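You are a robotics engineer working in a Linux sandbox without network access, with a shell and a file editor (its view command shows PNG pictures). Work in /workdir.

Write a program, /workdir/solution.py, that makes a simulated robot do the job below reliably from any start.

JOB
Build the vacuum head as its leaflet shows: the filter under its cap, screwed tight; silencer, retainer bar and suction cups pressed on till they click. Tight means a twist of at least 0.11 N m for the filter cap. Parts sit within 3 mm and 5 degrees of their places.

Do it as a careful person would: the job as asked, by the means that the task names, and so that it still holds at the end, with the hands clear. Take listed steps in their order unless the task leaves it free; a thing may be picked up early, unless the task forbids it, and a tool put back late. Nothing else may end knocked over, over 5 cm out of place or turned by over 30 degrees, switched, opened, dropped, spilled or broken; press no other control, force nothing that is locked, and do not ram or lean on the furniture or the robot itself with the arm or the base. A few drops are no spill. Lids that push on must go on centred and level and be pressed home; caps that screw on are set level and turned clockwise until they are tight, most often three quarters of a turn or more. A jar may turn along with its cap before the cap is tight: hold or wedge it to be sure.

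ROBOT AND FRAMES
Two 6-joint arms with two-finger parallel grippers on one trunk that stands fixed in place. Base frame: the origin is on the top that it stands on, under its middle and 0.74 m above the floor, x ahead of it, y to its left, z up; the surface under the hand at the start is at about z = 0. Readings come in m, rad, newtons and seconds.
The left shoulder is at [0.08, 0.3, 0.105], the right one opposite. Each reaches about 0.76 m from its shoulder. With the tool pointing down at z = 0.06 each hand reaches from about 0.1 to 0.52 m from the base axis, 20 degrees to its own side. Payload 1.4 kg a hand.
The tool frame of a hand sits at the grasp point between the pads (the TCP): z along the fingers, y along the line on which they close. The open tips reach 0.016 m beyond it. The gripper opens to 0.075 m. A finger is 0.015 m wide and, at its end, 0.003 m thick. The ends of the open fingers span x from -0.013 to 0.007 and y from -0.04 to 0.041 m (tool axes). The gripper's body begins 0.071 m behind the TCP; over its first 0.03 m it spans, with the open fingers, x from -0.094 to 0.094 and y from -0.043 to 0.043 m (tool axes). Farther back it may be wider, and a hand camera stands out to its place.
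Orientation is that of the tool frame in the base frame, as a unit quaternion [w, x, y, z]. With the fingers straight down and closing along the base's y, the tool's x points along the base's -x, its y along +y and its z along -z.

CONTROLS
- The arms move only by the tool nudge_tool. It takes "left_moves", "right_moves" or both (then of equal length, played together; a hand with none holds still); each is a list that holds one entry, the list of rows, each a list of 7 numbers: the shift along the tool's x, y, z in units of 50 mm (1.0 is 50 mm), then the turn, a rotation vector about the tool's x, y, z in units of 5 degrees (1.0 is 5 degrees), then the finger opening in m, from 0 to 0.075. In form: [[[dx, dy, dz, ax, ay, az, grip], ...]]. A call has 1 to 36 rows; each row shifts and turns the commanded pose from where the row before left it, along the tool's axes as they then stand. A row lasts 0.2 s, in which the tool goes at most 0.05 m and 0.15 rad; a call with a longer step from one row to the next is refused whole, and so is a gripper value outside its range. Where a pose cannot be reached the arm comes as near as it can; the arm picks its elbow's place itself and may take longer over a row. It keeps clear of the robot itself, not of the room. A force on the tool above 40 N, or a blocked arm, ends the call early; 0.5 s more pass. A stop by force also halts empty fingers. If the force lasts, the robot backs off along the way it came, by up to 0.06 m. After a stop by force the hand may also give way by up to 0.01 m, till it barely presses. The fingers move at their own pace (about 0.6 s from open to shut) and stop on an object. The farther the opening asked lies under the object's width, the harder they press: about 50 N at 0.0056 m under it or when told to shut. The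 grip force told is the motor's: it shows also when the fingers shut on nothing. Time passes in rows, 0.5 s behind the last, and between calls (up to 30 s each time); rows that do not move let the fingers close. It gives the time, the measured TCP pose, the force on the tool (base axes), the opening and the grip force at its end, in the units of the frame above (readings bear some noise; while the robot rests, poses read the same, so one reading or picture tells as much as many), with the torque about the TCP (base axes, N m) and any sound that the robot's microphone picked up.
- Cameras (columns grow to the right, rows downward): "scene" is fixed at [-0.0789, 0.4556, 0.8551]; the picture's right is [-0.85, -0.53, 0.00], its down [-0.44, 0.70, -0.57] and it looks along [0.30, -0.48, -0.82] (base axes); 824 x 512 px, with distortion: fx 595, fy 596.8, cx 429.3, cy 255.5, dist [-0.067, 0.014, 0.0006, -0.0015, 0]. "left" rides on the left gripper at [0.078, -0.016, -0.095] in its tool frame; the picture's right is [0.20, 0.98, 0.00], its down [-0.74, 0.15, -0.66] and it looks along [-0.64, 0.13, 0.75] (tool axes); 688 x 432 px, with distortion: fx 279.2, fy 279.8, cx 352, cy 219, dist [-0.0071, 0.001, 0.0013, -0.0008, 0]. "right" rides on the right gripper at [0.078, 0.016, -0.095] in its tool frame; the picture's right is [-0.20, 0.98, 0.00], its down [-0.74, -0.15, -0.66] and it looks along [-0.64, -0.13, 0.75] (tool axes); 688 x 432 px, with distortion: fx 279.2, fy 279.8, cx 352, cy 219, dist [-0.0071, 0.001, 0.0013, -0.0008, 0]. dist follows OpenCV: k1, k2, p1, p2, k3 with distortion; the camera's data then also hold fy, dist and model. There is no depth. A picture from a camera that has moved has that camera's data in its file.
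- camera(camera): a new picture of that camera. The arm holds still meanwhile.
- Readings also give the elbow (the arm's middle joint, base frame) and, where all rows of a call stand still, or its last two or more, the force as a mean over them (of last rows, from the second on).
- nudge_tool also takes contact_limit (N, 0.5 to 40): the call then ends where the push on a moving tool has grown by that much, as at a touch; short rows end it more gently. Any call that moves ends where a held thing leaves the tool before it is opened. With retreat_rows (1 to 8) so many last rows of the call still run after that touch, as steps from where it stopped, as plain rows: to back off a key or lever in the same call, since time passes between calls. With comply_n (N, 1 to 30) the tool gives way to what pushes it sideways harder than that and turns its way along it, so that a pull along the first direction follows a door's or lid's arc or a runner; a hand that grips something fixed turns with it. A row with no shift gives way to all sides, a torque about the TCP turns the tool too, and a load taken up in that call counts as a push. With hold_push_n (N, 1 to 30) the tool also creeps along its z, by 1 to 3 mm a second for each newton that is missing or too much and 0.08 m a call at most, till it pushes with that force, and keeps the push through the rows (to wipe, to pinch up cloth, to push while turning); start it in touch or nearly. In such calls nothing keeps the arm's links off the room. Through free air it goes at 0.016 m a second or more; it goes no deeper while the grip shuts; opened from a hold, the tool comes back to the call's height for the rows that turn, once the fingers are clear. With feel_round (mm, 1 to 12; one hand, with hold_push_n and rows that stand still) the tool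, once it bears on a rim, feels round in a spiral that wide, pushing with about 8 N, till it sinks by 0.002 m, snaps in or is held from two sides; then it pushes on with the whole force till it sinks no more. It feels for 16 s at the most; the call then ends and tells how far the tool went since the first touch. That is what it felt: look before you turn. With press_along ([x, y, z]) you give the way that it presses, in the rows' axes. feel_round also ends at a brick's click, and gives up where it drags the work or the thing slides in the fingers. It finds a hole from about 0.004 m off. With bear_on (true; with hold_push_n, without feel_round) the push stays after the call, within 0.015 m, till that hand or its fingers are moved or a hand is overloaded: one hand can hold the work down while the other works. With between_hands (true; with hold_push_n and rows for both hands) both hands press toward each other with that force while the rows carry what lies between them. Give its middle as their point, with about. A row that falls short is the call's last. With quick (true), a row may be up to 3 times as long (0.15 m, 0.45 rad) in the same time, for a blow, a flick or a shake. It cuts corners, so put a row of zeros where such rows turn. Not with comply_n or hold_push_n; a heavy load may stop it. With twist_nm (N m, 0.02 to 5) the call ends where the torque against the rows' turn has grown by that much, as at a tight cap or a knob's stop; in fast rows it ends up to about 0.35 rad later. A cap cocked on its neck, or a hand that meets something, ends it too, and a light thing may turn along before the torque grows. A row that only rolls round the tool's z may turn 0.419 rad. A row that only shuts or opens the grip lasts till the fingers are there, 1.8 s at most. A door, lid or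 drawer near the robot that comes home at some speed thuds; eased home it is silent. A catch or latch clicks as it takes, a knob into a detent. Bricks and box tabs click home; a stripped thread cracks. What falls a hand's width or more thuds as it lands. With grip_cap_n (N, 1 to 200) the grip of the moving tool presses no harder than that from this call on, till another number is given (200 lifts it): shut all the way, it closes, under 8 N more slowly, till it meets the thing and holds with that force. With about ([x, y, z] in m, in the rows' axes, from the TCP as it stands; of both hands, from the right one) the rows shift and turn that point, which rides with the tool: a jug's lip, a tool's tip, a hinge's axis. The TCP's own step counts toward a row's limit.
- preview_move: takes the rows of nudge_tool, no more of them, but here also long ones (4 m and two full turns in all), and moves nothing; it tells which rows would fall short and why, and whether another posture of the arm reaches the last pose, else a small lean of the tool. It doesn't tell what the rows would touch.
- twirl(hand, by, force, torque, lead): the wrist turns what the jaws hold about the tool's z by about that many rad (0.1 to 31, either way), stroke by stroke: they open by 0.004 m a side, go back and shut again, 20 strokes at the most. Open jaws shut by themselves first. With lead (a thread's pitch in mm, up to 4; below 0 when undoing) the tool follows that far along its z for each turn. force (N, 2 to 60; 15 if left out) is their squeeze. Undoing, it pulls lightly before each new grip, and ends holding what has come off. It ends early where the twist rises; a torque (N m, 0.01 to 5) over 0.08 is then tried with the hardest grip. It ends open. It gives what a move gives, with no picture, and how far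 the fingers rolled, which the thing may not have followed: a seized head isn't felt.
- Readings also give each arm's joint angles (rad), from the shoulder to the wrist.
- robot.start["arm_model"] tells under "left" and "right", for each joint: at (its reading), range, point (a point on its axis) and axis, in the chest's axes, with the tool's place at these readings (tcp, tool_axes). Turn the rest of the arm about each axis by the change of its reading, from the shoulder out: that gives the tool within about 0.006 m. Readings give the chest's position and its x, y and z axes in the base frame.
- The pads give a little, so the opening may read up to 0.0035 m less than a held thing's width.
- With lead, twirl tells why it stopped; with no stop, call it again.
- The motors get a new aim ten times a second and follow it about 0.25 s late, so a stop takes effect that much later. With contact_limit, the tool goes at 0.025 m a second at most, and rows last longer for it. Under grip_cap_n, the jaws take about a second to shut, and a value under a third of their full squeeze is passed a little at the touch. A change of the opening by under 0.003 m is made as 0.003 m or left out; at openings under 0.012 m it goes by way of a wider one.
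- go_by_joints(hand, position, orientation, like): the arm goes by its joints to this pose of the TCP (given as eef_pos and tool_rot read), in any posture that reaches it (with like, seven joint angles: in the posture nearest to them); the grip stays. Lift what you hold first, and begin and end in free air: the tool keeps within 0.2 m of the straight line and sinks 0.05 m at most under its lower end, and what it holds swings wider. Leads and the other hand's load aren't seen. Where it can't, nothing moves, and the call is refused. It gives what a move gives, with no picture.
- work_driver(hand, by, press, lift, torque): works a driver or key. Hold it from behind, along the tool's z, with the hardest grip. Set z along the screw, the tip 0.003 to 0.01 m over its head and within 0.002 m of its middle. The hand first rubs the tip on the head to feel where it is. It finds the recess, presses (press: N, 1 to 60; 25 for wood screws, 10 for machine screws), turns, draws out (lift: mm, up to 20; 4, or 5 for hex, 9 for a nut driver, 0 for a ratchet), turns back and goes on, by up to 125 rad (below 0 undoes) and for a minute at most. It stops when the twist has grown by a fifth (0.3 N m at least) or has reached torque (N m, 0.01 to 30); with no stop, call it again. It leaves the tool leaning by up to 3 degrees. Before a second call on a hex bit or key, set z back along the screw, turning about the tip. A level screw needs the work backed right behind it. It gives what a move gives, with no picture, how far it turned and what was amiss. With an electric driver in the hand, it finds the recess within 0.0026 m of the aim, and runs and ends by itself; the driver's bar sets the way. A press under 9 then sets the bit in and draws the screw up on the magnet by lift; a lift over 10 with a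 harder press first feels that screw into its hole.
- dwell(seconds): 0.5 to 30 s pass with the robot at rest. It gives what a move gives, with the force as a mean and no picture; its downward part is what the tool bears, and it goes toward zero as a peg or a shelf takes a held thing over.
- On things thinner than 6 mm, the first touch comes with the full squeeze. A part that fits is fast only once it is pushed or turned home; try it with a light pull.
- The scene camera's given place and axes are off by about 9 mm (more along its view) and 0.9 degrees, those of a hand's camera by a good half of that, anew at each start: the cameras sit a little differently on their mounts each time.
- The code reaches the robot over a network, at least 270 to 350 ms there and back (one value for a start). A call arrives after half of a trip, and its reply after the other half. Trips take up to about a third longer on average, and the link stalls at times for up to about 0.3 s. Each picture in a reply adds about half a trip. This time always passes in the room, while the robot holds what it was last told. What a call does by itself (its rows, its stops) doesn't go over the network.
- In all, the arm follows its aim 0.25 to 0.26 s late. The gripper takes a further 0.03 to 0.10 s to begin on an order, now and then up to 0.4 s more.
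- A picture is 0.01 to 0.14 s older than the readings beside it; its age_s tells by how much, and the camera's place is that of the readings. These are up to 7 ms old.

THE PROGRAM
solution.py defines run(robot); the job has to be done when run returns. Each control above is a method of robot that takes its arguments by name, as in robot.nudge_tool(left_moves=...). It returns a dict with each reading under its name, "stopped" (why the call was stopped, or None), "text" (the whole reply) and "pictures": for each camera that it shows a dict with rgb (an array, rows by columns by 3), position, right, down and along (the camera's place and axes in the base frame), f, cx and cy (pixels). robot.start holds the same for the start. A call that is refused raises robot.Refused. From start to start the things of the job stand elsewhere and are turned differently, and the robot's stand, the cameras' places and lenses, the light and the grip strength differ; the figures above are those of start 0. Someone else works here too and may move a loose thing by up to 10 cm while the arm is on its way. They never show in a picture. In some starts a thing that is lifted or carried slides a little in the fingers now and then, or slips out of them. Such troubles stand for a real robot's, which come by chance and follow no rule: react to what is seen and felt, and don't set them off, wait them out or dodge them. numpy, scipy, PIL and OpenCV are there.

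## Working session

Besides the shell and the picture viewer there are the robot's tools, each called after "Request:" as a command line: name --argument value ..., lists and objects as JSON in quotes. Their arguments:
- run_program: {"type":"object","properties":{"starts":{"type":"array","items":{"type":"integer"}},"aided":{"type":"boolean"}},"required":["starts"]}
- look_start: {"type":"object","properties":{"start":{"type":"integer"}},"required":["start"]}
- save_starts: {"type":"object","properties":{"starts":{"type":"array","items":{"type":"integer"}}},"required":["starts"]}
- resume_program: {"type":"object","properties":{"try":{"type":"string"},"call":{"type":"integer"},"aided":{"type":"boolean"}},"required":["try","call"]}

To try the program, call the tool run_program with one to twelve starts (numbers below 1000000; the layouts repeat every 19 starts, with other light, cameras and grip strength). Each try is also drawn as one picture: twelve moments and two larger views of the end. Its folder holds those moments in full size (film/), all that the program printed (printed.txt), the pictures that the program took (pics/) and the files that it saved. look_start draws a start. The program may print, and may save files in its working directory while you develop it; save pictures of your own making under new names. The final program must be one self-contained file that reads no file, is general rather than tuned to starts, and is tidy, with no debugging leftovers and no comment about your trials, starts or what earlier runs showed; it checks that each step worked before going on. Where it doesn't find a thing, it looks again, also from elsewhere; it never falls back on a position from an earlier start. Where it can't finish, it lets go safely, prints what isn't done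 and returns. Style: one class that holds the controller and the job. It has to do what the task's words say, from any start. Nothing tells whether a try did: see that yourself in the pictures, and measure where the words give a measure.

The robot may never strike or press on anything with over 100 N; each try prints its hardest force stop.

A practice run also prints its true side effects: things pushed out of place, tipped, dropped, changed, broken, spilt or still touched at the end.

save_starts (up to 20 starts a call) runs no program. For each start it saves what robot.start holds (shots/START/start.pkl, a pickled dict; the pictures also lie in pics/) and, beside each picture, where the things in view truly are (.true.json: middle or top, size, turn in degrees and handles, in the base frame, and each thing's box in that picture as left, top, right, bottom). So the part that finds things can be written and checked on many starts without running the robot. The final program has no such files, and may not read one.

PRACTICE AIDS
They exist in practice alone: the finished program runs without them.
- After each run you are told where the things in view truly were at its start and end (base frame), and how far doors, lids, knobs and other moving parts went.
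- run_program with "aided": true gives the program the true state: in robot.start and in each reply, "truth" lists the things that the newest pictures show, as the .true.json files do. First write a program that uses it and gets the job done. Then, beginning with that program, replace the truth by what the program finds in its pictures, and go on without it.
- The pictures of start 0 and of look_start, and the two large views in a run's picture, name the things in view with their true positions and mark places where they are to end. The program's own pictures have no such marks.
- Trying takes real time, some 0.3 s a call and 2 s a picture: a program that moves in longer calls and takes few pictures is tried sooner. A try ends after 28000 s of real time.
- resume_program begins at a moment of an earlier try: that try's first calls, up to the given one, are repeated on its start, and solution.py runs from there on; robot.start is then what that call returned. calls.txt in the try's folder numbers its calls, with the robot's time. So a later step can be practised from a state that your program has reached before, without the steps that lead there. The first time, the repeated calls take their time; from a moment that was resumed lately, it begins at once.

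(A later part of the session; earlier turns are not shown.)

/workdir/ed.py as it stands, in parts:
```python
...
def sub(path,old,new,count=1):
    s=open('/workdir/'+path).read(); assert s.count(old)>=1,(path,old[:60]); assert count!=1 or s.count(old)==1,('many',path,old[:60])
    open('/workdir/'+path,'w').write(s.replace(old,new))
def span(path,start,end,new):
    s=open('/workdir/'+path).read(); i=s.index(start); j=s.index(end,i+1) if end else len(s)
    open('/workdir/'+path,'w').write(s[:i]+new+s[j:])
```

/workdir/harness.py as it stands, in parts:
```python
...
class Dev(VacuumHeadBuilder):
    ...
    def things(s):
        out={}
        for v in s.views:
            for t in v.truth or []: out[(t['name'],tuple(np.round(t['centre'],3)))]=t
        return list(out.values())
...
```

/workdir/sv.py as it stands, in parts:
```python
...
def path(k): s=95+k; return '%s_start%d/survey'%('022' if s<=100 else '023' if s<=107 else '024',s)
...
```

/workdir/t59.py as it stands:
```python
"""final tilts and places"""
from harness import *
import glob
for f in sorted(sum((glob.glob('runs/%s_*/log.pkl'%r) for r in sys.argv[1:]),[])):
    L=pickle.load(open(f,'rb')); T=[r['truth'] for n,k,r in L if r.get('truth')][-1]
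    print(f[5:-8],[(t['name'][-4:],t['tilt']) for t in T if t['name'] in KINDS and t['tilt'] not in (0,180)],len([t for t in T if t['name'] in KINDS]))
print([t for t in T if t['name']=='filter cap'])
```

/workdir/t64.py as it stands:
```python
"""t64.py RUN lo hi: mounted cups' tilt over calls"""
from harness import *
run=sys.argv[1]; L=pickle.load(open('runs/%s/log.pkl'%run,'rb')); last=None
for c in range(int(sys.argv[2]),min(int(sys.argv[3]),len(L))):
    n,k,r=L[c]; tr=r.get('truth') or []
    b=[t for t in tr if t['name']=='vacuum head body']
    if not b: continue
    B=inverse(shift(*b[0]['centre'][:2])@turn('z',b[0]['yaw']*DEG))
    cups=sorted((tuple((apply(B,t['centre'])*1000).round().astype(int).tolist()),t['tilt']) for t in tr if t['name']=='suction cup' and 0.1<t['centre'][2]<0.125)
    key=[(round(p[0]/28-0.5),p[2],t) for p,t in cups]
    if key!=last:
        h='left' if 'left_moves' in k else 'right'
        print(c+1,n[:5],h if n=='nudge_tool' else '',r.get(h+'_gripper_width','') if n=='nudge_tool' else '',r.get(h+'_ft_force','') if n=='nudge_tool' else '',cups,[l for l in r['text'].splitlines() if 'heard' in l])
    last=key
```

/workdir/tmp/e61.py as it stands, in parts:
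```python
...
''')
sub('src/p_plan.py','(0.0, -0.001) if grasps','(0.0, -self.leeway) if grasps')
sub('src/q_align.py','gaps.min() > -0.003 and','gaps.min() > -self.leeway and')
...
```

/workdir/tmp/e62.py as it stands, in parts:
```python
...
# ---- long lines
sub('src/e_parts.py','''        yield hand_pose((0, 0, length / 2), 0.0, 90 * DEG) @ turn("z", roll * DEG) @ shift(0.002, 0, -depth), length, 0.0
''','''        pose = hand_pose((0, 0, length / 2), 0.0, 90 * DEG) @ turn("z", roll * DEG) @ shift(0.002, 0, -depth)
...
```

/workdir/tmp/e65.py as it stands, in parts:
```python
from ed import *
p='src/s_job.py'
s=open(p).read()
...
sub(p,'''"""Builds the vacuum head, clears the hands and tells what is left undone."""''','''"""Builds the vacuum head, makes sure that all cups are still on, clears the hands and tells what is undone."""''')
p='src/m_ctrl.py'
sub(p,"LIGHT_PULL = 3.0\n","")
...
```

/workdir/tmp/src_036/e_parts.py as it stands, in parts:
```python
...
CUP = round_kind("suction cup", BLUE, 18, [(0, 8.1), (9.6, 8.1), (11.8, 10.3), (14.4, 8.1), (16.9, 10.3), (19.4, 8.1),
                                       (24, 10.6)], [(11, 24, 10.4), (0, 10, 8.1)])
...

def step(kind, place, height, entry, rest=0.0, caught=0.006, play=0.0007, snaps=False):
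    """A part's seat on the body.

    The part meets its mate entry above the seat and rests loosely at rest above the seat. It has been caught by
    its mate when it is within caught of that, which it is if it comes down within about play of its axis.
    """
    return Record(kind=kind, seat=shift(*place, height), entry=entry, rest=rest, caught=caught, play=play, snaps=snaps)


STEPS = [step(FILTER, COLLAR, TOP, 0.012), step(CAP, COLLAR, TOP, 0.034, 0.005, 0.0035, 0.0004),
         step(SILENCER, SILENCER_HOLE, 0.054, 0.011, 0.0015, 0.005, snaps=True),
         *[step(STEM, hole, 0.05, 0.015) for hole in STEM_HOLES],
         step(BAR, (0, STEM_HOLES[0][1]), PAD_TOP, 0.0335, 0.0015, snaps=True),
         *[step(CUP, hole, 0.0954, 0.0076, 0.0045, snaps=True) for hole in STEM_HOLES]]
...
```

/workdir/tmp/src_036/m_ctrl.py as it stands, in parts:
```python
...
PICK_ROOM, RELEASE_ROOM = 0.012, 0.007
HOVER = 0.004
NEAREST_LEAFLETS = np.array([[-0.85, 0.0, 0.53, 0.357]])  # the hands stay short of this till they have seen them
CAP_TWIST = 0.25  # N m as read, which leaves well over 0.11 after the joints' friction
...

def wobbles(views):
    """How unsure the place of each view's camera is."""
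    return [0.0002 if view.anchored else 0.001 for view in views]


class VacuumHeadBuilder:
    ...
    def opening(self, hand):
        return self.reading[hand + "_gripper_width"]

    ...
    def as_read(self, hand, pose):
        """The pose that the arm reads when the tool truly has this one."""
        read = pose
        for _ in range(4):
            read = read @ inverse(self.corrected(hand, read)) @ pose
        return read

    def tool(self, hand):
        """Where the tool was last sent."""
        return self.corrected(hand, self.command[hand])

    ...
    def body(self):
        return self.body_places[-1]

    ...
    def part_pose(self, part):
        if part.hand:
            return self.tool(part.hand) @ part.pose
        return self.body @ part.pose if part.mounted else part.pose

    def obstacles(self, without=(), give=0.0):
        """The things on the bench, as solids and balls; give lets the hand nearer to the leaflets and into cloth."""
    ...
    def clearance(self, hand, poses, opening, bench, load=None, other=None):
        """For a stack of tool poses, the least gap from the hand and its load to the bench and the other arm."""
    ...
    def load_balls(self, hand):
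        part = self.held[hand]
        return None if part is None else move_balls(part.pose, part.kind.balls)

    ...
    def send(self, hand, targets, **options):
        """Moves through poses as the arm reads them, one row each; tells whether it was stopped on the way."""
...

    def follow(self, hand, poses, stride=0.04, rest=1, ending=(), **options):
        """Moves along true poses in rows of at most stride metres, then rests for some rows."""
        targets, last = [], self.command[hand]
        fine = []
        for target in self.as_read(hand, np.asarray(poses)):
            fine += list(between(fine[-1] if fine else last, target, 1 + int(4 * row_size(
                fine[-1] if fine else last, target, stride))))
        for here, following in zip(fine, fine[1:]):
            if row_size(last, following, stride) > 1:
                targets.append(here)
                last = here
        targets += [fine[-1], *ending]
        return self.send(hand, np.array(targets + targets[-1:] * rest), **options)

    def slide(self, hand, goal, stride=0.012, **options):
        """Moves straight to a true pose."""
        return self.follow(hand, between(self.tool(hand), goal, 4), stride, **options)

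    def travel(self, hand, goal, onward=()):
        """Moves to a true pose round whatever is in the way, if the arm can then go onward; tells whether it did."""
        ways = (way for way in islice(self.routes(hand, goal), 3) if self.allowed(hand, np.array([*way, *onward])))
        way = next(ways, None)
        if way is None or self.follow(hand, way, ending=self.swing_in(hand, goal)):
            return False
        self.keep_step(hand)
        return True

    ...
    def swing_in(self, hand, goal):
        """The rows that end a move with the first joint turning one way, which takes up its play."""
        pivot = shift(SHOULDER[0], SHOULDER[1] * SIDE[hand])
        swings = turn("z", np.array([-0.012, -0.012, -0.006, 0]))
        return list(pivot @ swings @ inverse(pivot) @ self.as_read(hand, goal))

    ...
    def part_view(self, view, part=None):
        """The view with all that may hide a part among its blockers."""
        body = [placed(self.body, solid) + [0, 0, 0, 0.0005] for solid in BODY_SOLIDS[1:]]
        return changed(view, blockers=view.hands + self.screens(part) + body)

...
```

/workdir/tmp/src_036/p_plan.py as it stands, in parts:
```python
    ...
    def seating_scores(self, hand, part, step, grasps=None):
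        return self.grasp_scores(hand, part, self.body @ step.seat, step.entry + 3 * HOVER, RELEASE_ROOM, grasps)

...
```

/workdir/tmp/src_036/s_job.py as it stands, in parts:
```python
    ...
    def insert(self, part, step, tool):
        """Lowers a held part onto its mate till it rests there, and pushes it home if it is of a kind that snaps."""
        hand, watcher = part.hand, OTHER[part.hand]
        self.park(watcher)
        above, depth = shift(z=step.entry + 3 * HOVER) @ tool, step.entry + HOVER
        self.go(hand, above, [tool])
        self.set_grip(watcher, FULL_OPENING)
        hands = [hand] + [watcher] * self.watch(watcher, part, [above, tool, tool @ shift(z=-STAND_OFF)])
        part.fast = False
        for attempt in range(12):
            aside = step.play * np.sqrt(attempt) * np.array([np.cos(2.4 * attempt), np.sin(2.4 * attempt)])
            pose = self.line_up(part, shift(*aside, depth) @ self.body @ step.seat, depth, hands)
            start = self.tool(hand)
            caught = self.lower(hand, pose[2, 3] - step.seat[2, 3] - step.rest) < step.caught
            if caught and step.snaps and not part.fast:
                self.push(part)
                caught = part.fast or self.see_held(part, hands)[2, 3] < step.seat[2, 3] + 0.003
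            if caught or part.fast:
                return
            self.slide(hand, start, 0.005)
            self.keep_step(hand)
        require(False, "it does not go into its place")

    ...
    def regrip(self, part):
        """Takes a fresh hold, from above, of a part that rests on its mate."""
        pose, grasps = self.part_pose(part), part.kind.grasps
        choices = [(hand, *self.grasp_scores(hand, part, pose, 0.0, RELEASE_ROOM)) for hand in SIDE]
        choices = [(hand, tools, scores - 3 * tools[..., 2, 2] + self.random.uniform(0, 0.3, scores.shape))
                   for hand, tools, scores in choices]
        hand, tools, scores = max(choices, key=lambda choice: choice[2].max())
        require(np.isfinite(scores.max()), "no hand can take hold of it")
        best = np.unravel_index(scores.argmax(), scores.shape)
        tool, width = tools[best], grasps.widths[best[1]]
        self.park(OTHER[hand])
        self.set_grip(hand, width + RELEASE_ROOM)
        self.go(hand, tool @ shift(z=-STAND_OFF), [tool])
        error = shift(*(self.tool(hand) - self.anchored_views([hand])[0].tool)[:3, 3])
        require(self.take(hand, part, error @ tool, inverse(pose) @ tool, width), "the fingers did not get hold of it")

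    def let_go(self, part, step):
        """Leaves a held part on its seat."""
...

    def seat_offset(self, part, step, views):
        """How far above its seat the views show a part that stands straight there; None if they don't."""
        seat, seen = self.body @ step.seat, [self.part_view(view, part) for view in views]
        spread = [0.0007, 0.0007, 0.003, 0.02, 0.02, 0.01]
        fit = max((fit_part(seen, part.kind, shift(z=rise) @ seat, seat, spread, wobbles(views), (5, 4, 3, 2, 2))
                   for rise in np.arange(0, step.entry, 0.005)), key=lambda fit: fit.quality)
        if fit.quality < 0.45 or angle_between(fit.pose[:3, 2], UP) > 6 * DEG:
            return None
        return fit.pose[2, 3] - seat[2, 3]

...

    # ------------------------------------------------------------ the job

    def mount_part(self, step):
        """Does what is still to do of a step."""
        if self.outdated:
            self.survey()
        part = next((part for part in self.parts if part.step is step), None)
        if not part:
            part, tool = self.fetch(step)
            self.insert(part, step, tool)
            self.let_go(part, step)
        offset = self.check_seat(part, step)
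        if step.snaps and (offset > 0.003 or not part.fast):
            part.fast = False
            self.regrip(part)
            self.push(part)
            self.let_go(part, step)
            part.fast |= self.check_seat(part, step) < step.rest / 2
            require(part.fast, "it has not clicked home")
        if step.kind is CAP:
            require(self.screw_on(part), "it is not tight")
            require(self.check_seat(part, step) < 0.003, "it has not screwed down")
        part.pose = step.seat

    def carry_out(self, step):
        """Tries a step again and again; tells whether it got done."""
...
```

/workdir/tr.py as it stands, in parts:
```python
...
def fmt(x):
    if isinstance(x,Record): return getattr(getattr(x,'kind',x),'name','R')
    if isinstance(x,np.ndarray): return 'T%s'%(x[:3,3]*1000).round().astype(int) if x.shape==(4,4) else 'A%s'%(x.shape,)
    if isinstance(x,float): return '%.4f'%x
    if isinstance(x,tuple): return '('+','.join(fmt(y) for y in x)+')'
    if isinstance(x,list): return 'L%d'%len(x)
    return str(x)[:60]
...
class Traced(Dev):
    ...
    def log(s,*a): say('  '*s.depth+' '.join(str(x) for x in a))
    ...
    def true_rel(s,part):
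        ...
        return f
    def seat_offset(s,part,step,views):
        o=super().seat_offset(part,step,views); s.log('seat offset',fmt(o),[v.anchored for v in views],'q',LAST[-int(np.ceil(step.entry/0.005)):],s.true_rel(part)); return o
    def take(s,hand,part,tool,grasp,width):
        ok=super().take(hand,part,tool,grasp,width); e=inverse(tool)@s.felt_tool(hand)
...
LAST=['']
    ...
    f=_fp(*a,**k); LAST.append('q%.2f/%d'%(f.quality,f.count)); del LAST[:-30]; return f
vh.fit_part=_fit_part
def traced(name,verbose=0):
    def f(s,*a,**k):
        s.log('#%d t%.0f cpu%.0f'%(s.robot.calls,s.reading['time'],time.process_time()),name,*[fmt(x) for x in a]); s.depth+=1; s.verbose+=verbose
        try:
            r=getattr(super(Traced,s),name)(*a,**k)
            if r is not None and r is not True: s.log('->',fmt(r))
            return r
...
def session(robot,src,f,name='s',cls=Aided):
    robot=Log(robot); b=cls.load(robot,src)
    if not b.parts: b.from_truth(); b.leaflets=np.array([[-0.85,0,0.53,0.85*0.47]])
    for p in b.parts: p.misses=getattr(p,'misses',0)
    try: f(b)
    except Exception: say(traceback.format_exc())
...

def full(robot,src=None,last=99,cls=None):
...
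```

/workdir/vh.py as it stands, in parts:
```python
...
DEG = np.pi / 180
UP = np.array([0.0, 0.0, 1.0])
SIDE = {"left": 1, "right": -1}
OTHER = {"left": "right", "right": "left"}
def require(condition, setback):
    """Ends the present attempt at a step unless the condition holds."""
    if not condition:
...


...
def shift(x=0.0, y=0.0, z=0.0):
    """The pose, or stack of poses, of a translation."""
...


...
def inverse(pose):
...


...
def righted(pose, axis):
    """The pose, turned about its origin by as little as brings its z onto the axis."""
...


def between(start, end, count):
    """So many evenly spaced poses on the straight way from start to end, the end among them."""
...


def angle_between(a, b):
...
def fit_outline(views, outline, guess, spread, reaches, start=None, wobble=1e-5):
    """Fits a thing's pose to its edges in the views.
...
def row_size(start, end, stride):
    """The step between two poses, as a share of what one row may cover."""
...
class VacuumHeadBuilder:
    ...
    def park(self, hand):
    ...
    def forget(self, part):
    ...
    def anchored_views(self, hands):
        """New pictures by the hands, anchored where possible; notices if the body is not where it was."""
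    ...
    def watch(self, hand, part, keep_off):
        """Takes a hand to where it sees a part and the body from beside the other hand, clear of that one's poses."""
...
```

```bash
cd /workdir && cat > tmp/e66.py <<'E'
from ed import *
sub('src/e_parts.py','''def step(kind, place, height, entry, rest=0.0, caught=0.006, play=0.0007, snaps=False):
    """A part's seat on the body.

    The part meets its mate entry above the seat and rests loosely at rest above the seat. It has been caught by
    its mate when it is within caught of that, which it is if it comes down within about play of its axis.
    """
    return Record(kind=kind, seat=shift(*place, height), entry=entry, rest=rest, caught=caught, play=play, snaps=snaps)
''','''def step(kind, place, height, entry, rest=0.0, caught=0.006, play=0.0007, snaps=False):
    """A part's seat on the body.

    The part meets its mate entry above the seat and rests loosely at rest above the seat. It has been caught by
    its mate when it is within caught of that, which it is if it comes down within about play of its axis.
    It is brought in rise above the seat: a cup over the tops of its neighbours, which a touch would tilt.
    """
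    return Record(kind=kind, seat=shift(*place, height), entry=entry, rest=rest, caught=caught, play=play, snaps=snaps,
                  rise=0.012 + (kind.length if kind is CUP else entry))
''')
sub('src/p_plan.py','step.entry + 3 * HOVER, RELEASE_ROOM','step.rise, RELEASE_ROOM')
sub('src/s_job.py','shift(z=step.entry + 3 * HOVER) @ tool','shift(z=step.rise) @ tool')
span('src/m_ctrl.py','    def follow(','    def slide(','''    def follow(self, hand, poses, stride=0.04, rest=1, ending=(), **options):
        """Moves along true poses in rows of at most stride metres (one value, or one for each), then rests."""
        fine, strides = [self.command[hand]], []
        for target, longest in zip(self.as_read(hand, np.asarray(poses)), np.broadcast_to(stride, len(poses))):
            count = 1 + int(4 * row_size(fine[-1], target, longest))
            fine += list(between(fine[-1], target, count))
            strides += [longest] * count
        targets = fine[:1]
        for here, following, longest in zip(fine[1:], fine[2:], strides[1:]):
            if row_size(targets[-1], following, longest) > 1:
                targets.append(here)
        targets += [fine[-1], *ending]
        return self.send(hand, np.array(targets[1:] + targets[-1:] * rest), **options)

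''')
sub('src/m_ctrl.py','''        if way is None or self.follow(hand, way, ending=self.swing_in(hand, goal)):
            return False
''','''        if way is None:
            return False
        gaps = self.clearance(hand, way, self.opening(hand), self.obstacles(), self.load_balls(hand))
        if self.follow(hand, way, np.clip(1.5 * gaps, 0.012, 0.04), ending=self.swing_in(hand, goal)):
            return False
''')
sub('src/m_ctrl.py','''"""Moves to a true pose round whatever is in the way, if the arm can then go onward; tells whether it did."""''',
'''"""Goes to a true pose round and slowly past things, if the arm can then go onward; tells whether it did."""''')
sub('src/m_ctrl.py','''HOVER = 0.004
''','''HOVER = 0.004
''')
sub('src/m_ctrl.py','''def wobbles(views):''','''def crooked(pose):
    """Whether a part leans too much to be left so."""
    return angle_between(pose[:3, 2], UP) > 3.5 * DEG


def wobbles(views):''')
span('src/s_job.py','    def seat_offset(','    # ------------------------------------------------------------ the job','''    def see_seated(self, part, step, views):
        """The pose on the body in which the views show a part at or over its seat; None if they don't."""
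        seat, seen = self.body @ step.seat, [self.part_view(view, part) for view in views]
        sways, most = ((0.02, 0.1), 25 * DEG) if part.kind is CUP else ((0.02,), 6 * DEG)
        fit = max((fit_outline(seen, part.kind.outline, seat, [0.0006, 0.0006, 0.003, sway, sway, 0.01],
                               (5, 4, 3, 2, 2), shift(z=rise) @ seat, wobbles(views))
                   for rise, sway in product(np.arange(0, step.entry, 0.005), sways)), key=lambda fit: fit.quality)
        if fit.quality < 0.45 or angle_between(fit.pose[:3, 2], UP) > most:
            return None
        return inverse(self.body) @ fit.pose

    def check_seat(self, part, step):
        """Gives how far above its seat a part stands; gives it up for lost if two good looks don't show it there."""
        misses = 0
        for look in range(3):
            near = [hand for hand in SIDE if np.linalg.norm((self.tool(hand) - self.part_pose(part))[:3, 3]) < 0.25]
            views = self.anchored_views([hand for hand in SIDE if (hand in near and look == 0)
                                         or self.watch(hand, part, [self.tool(OTHER[hand])]) or hand in near])
            pose = self.see_seated(part, step, views)
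            if pose is not None:
                offset = pose[2, 3] - step.seat[2, 3]
                as_expected = pose[2, 3] < part.pose[2, 3] + 0.0025 and not crooked(pose)
                if as_expected or look > 0 and offset < step.rest + 0.005:
                    part.pose = pose if crooked(pose) else shift(z=max(offset, 0.0)) @ step.seat
                    return offset
            misses += any(view.anchored for view in views)
            if misses == 2:
                self.forget(part)
                break
        self.outdated = True
        require(False, "it does not show in its place")

''')
sub('src/s_job.py','''        if step.snaps and (offset > 0.003 or not part.fast):
''','''        if step.snaps and (offset > 0.003 or not part.fast or crooked(part.pose)):
''')
sub('src/s_job.py','''            require(part.fast, "it has not clicked home")
''','''            require(part.fast, "it has not clicked home")
            require(not crooked(part.pose), "it stands crooked")
''')
sub('src/s_job.py','''"""Takes a fresh hold, from above, of a part that rests on its mate."""''','''"""Takes a fresh hold, from above, of a part that rests on its mate, and sets it upright."""''')
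sub('src/s_job.py','''"the fingers did not get hold of it")
''','''"the fingers did not get hold of it")
        self.slide(hand, righted(pose, UP) @ inverse(pose) @ self.tool(hand), 0.003)
''')
sub('tr.py','''    def seat_offset(s,part,step,views):
        o=super().seat_offset(part,step,views); s.log('seat offset',fmt(o),[v.anchored for v in views],'q',LAST[-int(np.ceil(step.entry/0.005)):],s.true_rel(part)); return o
''','''    def see_seated(s,part,step,views):
        o=super().see_seated(part,step,views); n=int(np.ceil(step.entry/0.005))*(1+(part.kind is CUP))
        s.log('seat offset',None if o is None else '%.4f tilt %.1f'%(o[2,3]-step.seat[2,3],np.degrees(angle_between(o[:3,2],UP))),[v.anchored for v in views],'q',LASTO[-n:],s.true_rel(part)); return o
''')
sub('tr.py','''vh.fit_part=_fit_part
''','''vh.fit_part=_fit_part
LASTO=['']
_fo=vh.fit_outline
def _fit_outline(*a,**k):
    f=_fo(*a,**k); LASTO.append('q%.2f/%d'%(f.quality,f.count)); del LASTO[:-30]; return f
vh.fit_outline=_fit_outline
''')
E
PYTHONPATH=. python3 tmp/e66.py && python3 build.py && awk 'length>120' vh.py; grep -n "HOVER" src/*; tail -5 runs/036_start246/out.txt; tail -3 runs/036_start246/calls.txt; cat lg.sh
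cat > solution.py <<'E'
import sys, os; sys.path.insert(0,'/workdir')
from tr import *
def f(b):
    b.depth=b.verbose=0
    for st in STEPS[8:]:
        b.log(b.carry_out(st))
    for h in SIDE: b.park(h)
def run(robot): session(robot,'036_start246/end',f,cls=Traced)
E
```

```text
src/m_ctrl.py:18:HOVER = 0.004
src/s_job.py:8:        above, depth = shift(z=step.rise) @ tool, step.entry + HOVER
  seat offset 0.0004 [True, True] q ['q0.57/129', 'q0.53/129'] true [ 15.4 -30.1 108. ] tilt 9
=== step 11 suction cup call 806
#806 t1547 cpu181 mount_part suction cup
  seat offset -0.0003 [True, True] q ['q0.95/119', 'q0.35/124'] true [ 41.6 -30.3 107. ] tilt 0
END calls 812 t 1565.0 cpu 181.301021459
810 1559.9 s nudge_tool
811 1560.4 s preview_move
812 1565.0 s nudge_tool
#!/bin/bash
# short log of a run
grep -v ' lag \[' runs/$1/out.txt | grep -v ' watch ' | grep -v ' lower ' | grep -v ' insert ' | grep -v ' mount_part ' | cut -c1-${2:-170}
```

Request:
resume_program --try "036_start246" --call 812 --aided true

```text
start 246: the program ran to its end; ended at 1662 s after 60 calls; force stops 0; side effects: none; picture: runs/037_start246/film.png
truly, at the start (base frame, m): vacuum head body middle [0.172, 0.01, 0.039], turned -173.0 degrees; cup stem middle [0.276, 0.306, 0.027], turned -84.0 degrees; cup stem middle [0.192, 0.164, 0.035], turned -145.0 degrees; cup stem middle [0.143, 0.111, 0.008], turned 177.0 degrees; cup stem middle [0.267, 0.155, 0.027], turned 34.0 degrees; air filter middle [0.202, -0.097, 0.009], turned 0.0 degrees; retainer bar middle [0.225, 0.26, 0.02], turned -90.0 degrees; suction cup middle [0.223, -0.246, 0.02], turned 115.0 degrees; suction cup middle [0.236, -0.335, 0.012], turned -77.0 degrees; suction cup middle [0.122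, -0.111, 0.012], turned -139.0 degrees; suction cup middle [0.177, -0.268, 0.02], turned -80.0 degrees; filter cap middle [0.411, -0.195, 0.017], turned -2.0 degrees; silencer middle [0.203, -0.197, 0.018], turned -162.0 degrees; box leaflet middle [0.521, -0.412, 0.133], turned -90.0 degrees; backup pack leaflet middle [0.521, 0.452, 0.133], turned -90.0 degrees; stem board middle [0.19, 0.26, 0.013], turned -90.0 degrees
truly, at the end (base frame, m): vacuum head body middle [0.172, 0.011, 0.039], turned -173.0 degrees; cup stem middle [0.154, 0.04, 0.076], turned 106.0 degrees; cup stem middle [0.183, 0.043, 0.076], turned 105.0 degrees; cup stem middle [0.127, 0.036, 0.076], turned 172.0 degrees; cup stem middle [0.21, 0.046, 0.076], turned -21.0 degrees; retainer bar middle [0.168, 0.041, 0.075], turned -172.0 degrees; suction cup middle [0.21, 0.046, 0.107], turned 155.0 degrees; suction cup middle [0.127, 0.036, 0.107], turned 15.0 degrees; suction cup middle [0.182, 0.043, 0.107], turned -55.0 degrees; suction cup middle [0.155, 0.04, 0.107], turned -22.0 degrees; filter cap middle [0.212, -0.016, 0.086], turned 6.0 degrees; silencer middle [0.136, -0.025, 0.077], turned -59.0 degrees; teal t-shirt middle [0.265, -0.481, 0.011], its own corners (two of the hem, then the upper outer ends) [[0.385, -0.457, 0.013], [0.383, -0.522, 0.009], [0.297, -0.551, 0.009], [0.298, -0.408, 0.011]], the middle of its top edge [0.39, -0.478, 0.008], 28% lying open; yellow t-shirt middle [0.215, 0.519, 0.011], its own corners (two of the hem, then the upper outer ends) [[0.335, 0.543, 0.013], [0.333, 0.478, 0.009], [0.247, 0.449, 0.009], [0.248, 0.592, 0.011]], the middle of its top edge [0.34, 0.522, 0.008], 27% lying open; stem board middle [0.19, 0.26, 0.013], turned -90.0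 degrees; cup board middle [0.19, -0.22, 0.01], turned -90.0 degrees
```

```bash
cd /workdir && cut -c1-200 runs/037_start246/out.txt; python3 t59.py 037
```

```text
=== step 8 suction cup call 812
#812 t1565 cpu2 mount_part suction cup
  #812 t1565 cpu2 watch left suction cup L1
  #814 t1572 cpu3 watch right suction cup L1
  seat offset -0.0001 tilt 0.6 [True, True] q ['q0.96/135', 'q0.96/135', 'q0.33/139', 'q0.34/137'] true [-42.  -30.1 107. ] tilt 0
True
=== step 9 suction cup call 818
#818 t1577 cpu4 mount_part suction cup
  seat offset -0.0001 tilt 1.3 [True, True] q ['q0.94/115', 'q0.94/115', 'q0.31/108', 'q0.31/108'] true [-13.8 -30.5 107. ] tilt 1
True
=== step 10 suction cup call 820
#820 t1577 cpu4 mount_part suction cup
  seat offset 0.0010 tilt 9.0 [True, True] q ['q0.54/63', 'q0.98/61', 'q0.51/63', 'q0.98/61'] true [ 15.4 -30.1 108. ] tilt 9
  #822 t1577 cpu4 watch left suction cup L1
  #824 t1586 cpu6 watch right suction cup L1
  seat offset 0.0008 tilt 8.7 [True, True] q ['q0.75/124', 'q0.97/120', 'q0.62/126', 'q0.97/120'] true [ 15.4 -30.1 108. ] tilt 9
  #828 t1589 cpu7 regrip suction cup
    take left True w 19.8 of 20.8 N 16.4 err [-0.   0.1  0.1] tilt 22 h 118 
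  #838 t1610 cpu8 push suction cup
    #839 lag [ 0.4  0.1 -0.2] z 117.5 F [ 0.3 -0.3  0.3] Tz 0.02 w 0.0196
    #841 lag [-3.5 -2.8  2.9] z 116.8 F [-0.5  0.4  3.7] Tz -0.04 w 0.0196
    #843 lag [-5.2 -4.7  3.9] z 115.4 F [-0.7 -0.3  8.8] Tz 0.01 w 0.0196
    #845 lag [-8.7 -7.2  6. ] z 115.2 F [ 0.  -0.7 12.4] Tz 0.04 w 0.0196
    #847 lag [-10.6  -8.9   7.7] z 114.6 F [-0.7 -0.4 17. ] Tz 0.02 w 0.0196
    #849 lag [-14.1 -11.3   9.9] z 114.6 F [-0.3 -0.2 20.5] Tz 0.05 w 0.0196
    #851 lag [-16.2 -12.1  10.3] z 112.9 F [-1.5 -2.  22.9] Tz -0.01 w 0.0196
    #853 lag [-18.6 -14.   11. ] z 111.6 F [-1.  -1.8 24.9] Tz 0.01 w 0.0196
    #855 lag [-20.4 -15.3  11.2] z 109.8 F [-2.9 -2.7 25.1] Tz -0.01 w 0.0195
    #857 lag [-22.  -17.4  12.6] z 109.4 F [-2.4 -2.7 27.2] Tz 0.01 w 0.0195
    #859 lag [-23.9 -19.   13.3] z 108.3 F [-4.3 -2.6 28.1] Tz 0.02 w 0.0195
    #860 lag [-0.   1.5  3.6] z 113.7 F [ 3.1  1.5 12.8] Tz 0.01 w 0.0195
  #862 t1639 cpu8 watch right suction cup L1
  seat offset 0.0001 tilt 2.7 [True, True] q ['q0.75/92', 'q0.77/92', 'q0.20/93', 'q0.30/92'] true [ 13.3 -30.9 107. ] tilt 3
True
=== step 11 suction cup call 866
#866 t1645 cpu9 mount_part suction cup
  seat offset -0.0001 tilt 1.0 [True, True] q ['q0.90/82', 'q0.91/81', 'q0.42/71', 'q0.40/77'] true [ 41.6 -30.3 107. ] tilt 0
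True
calls 872
037_start246 [(' cup', 3)] 12
[{'name': 'filter cap', 'centre': [0.212, -0.016, 0.086], 'size': [0.034, 0.034, 0.041], 'yaw': 6.0, 'tilt': 0, 'foot_top_z': [0.065, 0.106]}]
```

```bash
cd /workdir && cat > tmp/e67.py <<'E'
from ed import *
sub('src/s_job.py','''        offset = self.check_seat(part, step)
        if step.snaps and (offset > 0.003 or not part.fast or crooked(part.pose)):
            part.fast = False
''','''        part.fast &= self.check_seat(part, step) < 0.003
        if step.snaps and (not part.fast or crooked(part.pose)):
''')
E
PYTHONPATH=. python3 tmp/e67.py && python3 build.py && sed -n '/def mount_part/,/def carry_out/p' vh.py
```

```text
    def mount_part(self, step):
        """Does what is still to do of a step."""
        if self.outdated:
            self.survey()
        part = next((part for part in self.parts if part.step is step), None)
        if not part:
            part, tool = self.fetch(step)
            self.insert(part, step, tool)
            self.let_go(part, step)
        part.fast &= self.check_seat(part, step) < 0.003
        if step.snaps and (not part.fast or crooked(part.pose)):
            self.regrip(part)
            self.push(part)
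            self.let_go(part, step)
            part.fast |= self.check_seat(part, step) < step.rest / 2
            require(part.fast, "it has not clicked home")
            require(not crooked(part.pose), "it stands crooked")
        if step.kind is CAP:
            require(self.screw_on(part), "it is not tight")
            require(self.check_seat(part, step) < 0.003, "it has not screwed down")
        part.pose = step.seat

    def carry_out(self, step):
```

Request:
resume_program --try "036_start246" --call 812 --aided true

```text
start 246: the program ran to its end; ended at 1641 s after 40 calls; force stops 0; side effects: none; picture: runs/038_start246/film.png
truly, at the start (base frame, m): vacuum head body middle [0.172, 0.01, 0.039], turned -173.0 degrees; cup stem middle [0.276, 0.306, 0.027], turned -84.0 degrees; cup stem middle [0.192, 0.164, 0.035], turned -145.0 degrees; cup stem middle [0.143, 0.111, 0.008], turned 177.0 degrees; cup stem middle [0.267, 0.155, 0.027], turned 34.0 degrees; air filter middle [0.202, -0.097, 0.009], turned 0.0 degrees; retainer bar middle [0.225, 0.26, 0.02], turned -90.0 degrees; suction cup middle [0.223, -0.246, 0.02], turned 115.0 degrees; suction cup middle [0.236, -0.335, 0.012], turned -77.0 degrees; suction cup middle [0.122, -0.111, 0.012], turned -139.0 degrees; suction cup middle [0.177, -0.268, 0.02], turned -80.0 degrees; filter cap middle [0.411, -0.195, 0.017], turned -2.0 degrees; silencer middle [0.203, -0.197, 0.018], turned -162.0 degrees; box leaflet middle [0.521, -0.412, 0.133], turned -90.0 degrees; backup pack leaflet middle [0.521, 0.452, 0.133], turned -90.0 degrees; stem board middle [0.19, 0.26, 0.013], turned -90.0 degrees
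truly, at the end (base frame, m): vacuum head body middle [0.172, 0.011, 0.039], turned -173.0 degrees; cup stem middle [0.155, 0.039, 0.076], turned 107.0 degrees; cup stem middle [0.182, 0.043, 0.076], turned 105.0 degrees; cup stem middle [0.127, 0.036, 0.076], turned 172.0 degrees; cup stem middle [0.21, 0.046, 0.076], turned -21.0 degrees; retainer bar middle [0.168, 0.041, 0.075], turned -172.0 degrees; suction cup middle [0.21, 0.046, 0.107], turned 155.0 degrees; suction cup middle [0.127, 0.036, 0.107], turned 15.0 degrees; suction cup middle [0.182, 0.043, 0.107], turned -56.0 degrees; suction cup middle [0.154, 0.039, 0.108], turned -21.0 degrees; filter cap middle [0.212, -0.016, 0.086], turned 6.0 degrees; silencer middle [0.136, -0.025, 0.077], turned -59.0 degrees; teal t-shirt middle [0.265, -0.481, 0.011], its own corners (two of the hem, then the upper outer ends) [[0.385, -0.457, 0.013], [0.383, -0.522, 0.009], [0.297, -0.551, 0.009], [0.298, -0.408, 0.011]], the middle of its top edge [0.39, -0.478, 0.008], 28% lying open; yellow t-shirt middle [0.215, 0.519, 0.011], its own corners (two of the hem, then the upper outer ends) [[0.335, 0.543, 0.013], [0.333, 0.478, 0.009], [0.247, 0.449, 0.009], [0.248, 0.592, 0.011]], the middle of its top edge [0.34, 0.522, 0.008], 27% lying open; stem board middle [0.19, 0.26, 0.013], turned -90.0 degrees; cup board middle [0.19, -0.22, 0.01], turned -90.0 degrees
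```

```bash
cd /workdir && cut -c1-200 runs/038_start246/out.txt | tail -n +8; python3 t59.py 038 | head -1; python3 t64.py 038_start246 0 100
```

```text
#818 t1578 cpu4 mount_part suction cup
  seat offset -0.0000 tilt 1.5 [True, True] q ['q0.95/113', 'q0.96/113', 'q0.30/110', 'q0.29/109'] true [-13.8 -30.5 107. ] tilt 1
True
=== step 10 suction cup call 820
#820 t1578 cpu4 mount_part suction cup
  seat offset 0.0009 tilt 8.8 [True, True] q ['q0.55/64', 'q0.98/61', 'q0.56/64', 'q0.98/61'] true [ 15.4 -30.1 108. ] tilt 9
  #822 t1578 cpu4 watch left suction cup L1
  #824 t1586 cpu6 watch right suction cup L1
  seat offset 0.0009 tilt 9.0 [True, True] q ['q0.68/122', 'q0.97/120', 'q0.60/124', 'q0.97/120'] true [ 15.4 -30.1 108. ] tilt 9
  #828 t1590 cpu7 regrip suction cup
    take left True w 19.8 of 20.8 N 15.6 err [-0.2  0.9  0.2] tilt 22 h 118 
  #838 t1611 cpu8 push suction cup
    #839 lag [ 0.8  0.  -0.1] z 117.9 F [-0.2  0.1  0.1] Tz 0.02 w 0.0196
    #840 lag [ 0.8  0.  -0.1] z 117.9 F [-0.1  0.3 -0.2] Tz 0.02 w 0.0196
  #842 t1619 cpu8 watch right suction cup L1
  seat offset -0.0000 tilt 1.6 [True, True] q ['q0.76/108', 'q0.76/111', 'q0.60/106', 'q0.32/106'] true [ 14.5 -30.  108. ] tilt 2
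True
=== step 11 suction cup call 846
#846 t1625 cpu9 mount_part suction cup
  seat offset -0.0008 tilt 0.2 [True, True] q ['q0.83/88', 'q0.83/88', 'q0.27/93', 'q0.29/98'] true [ 41.6 -30.3 107. ] tilt 0
True
calls 852
038_start246 [(' cup', 1), (' cup', 2)] 11
1 start    [((-42, -30, 107), 0), ((-14, -31, 107), 1), ((15, -30, 108), 9), ((42, -30, 107), 0)] []
27 nudge left 0.0198 [-0.2, 0.6, 0.0] [((-42, -30, 107), 0), ((-14, -31, 107), 1), ((13, -30, 108), 1), ((42, -30, 107), 0)] []
30 nudge left 0.0276 [0.7, 0.0, -0.4] [((-42, -30, 107), 0), ((-14, -31, 107), 1), ((14, -30, 108), 2), ((42, -30, 107), 0)] []
```

```bash
cd /workdir && cp -r src tmp/src_039 && cat > solution.py <<'E'
import sys, os; sys.path.insert(0,'/workdir')
from tr import *
def run(robot): full(robot)
E
```

```text
(no output)
```

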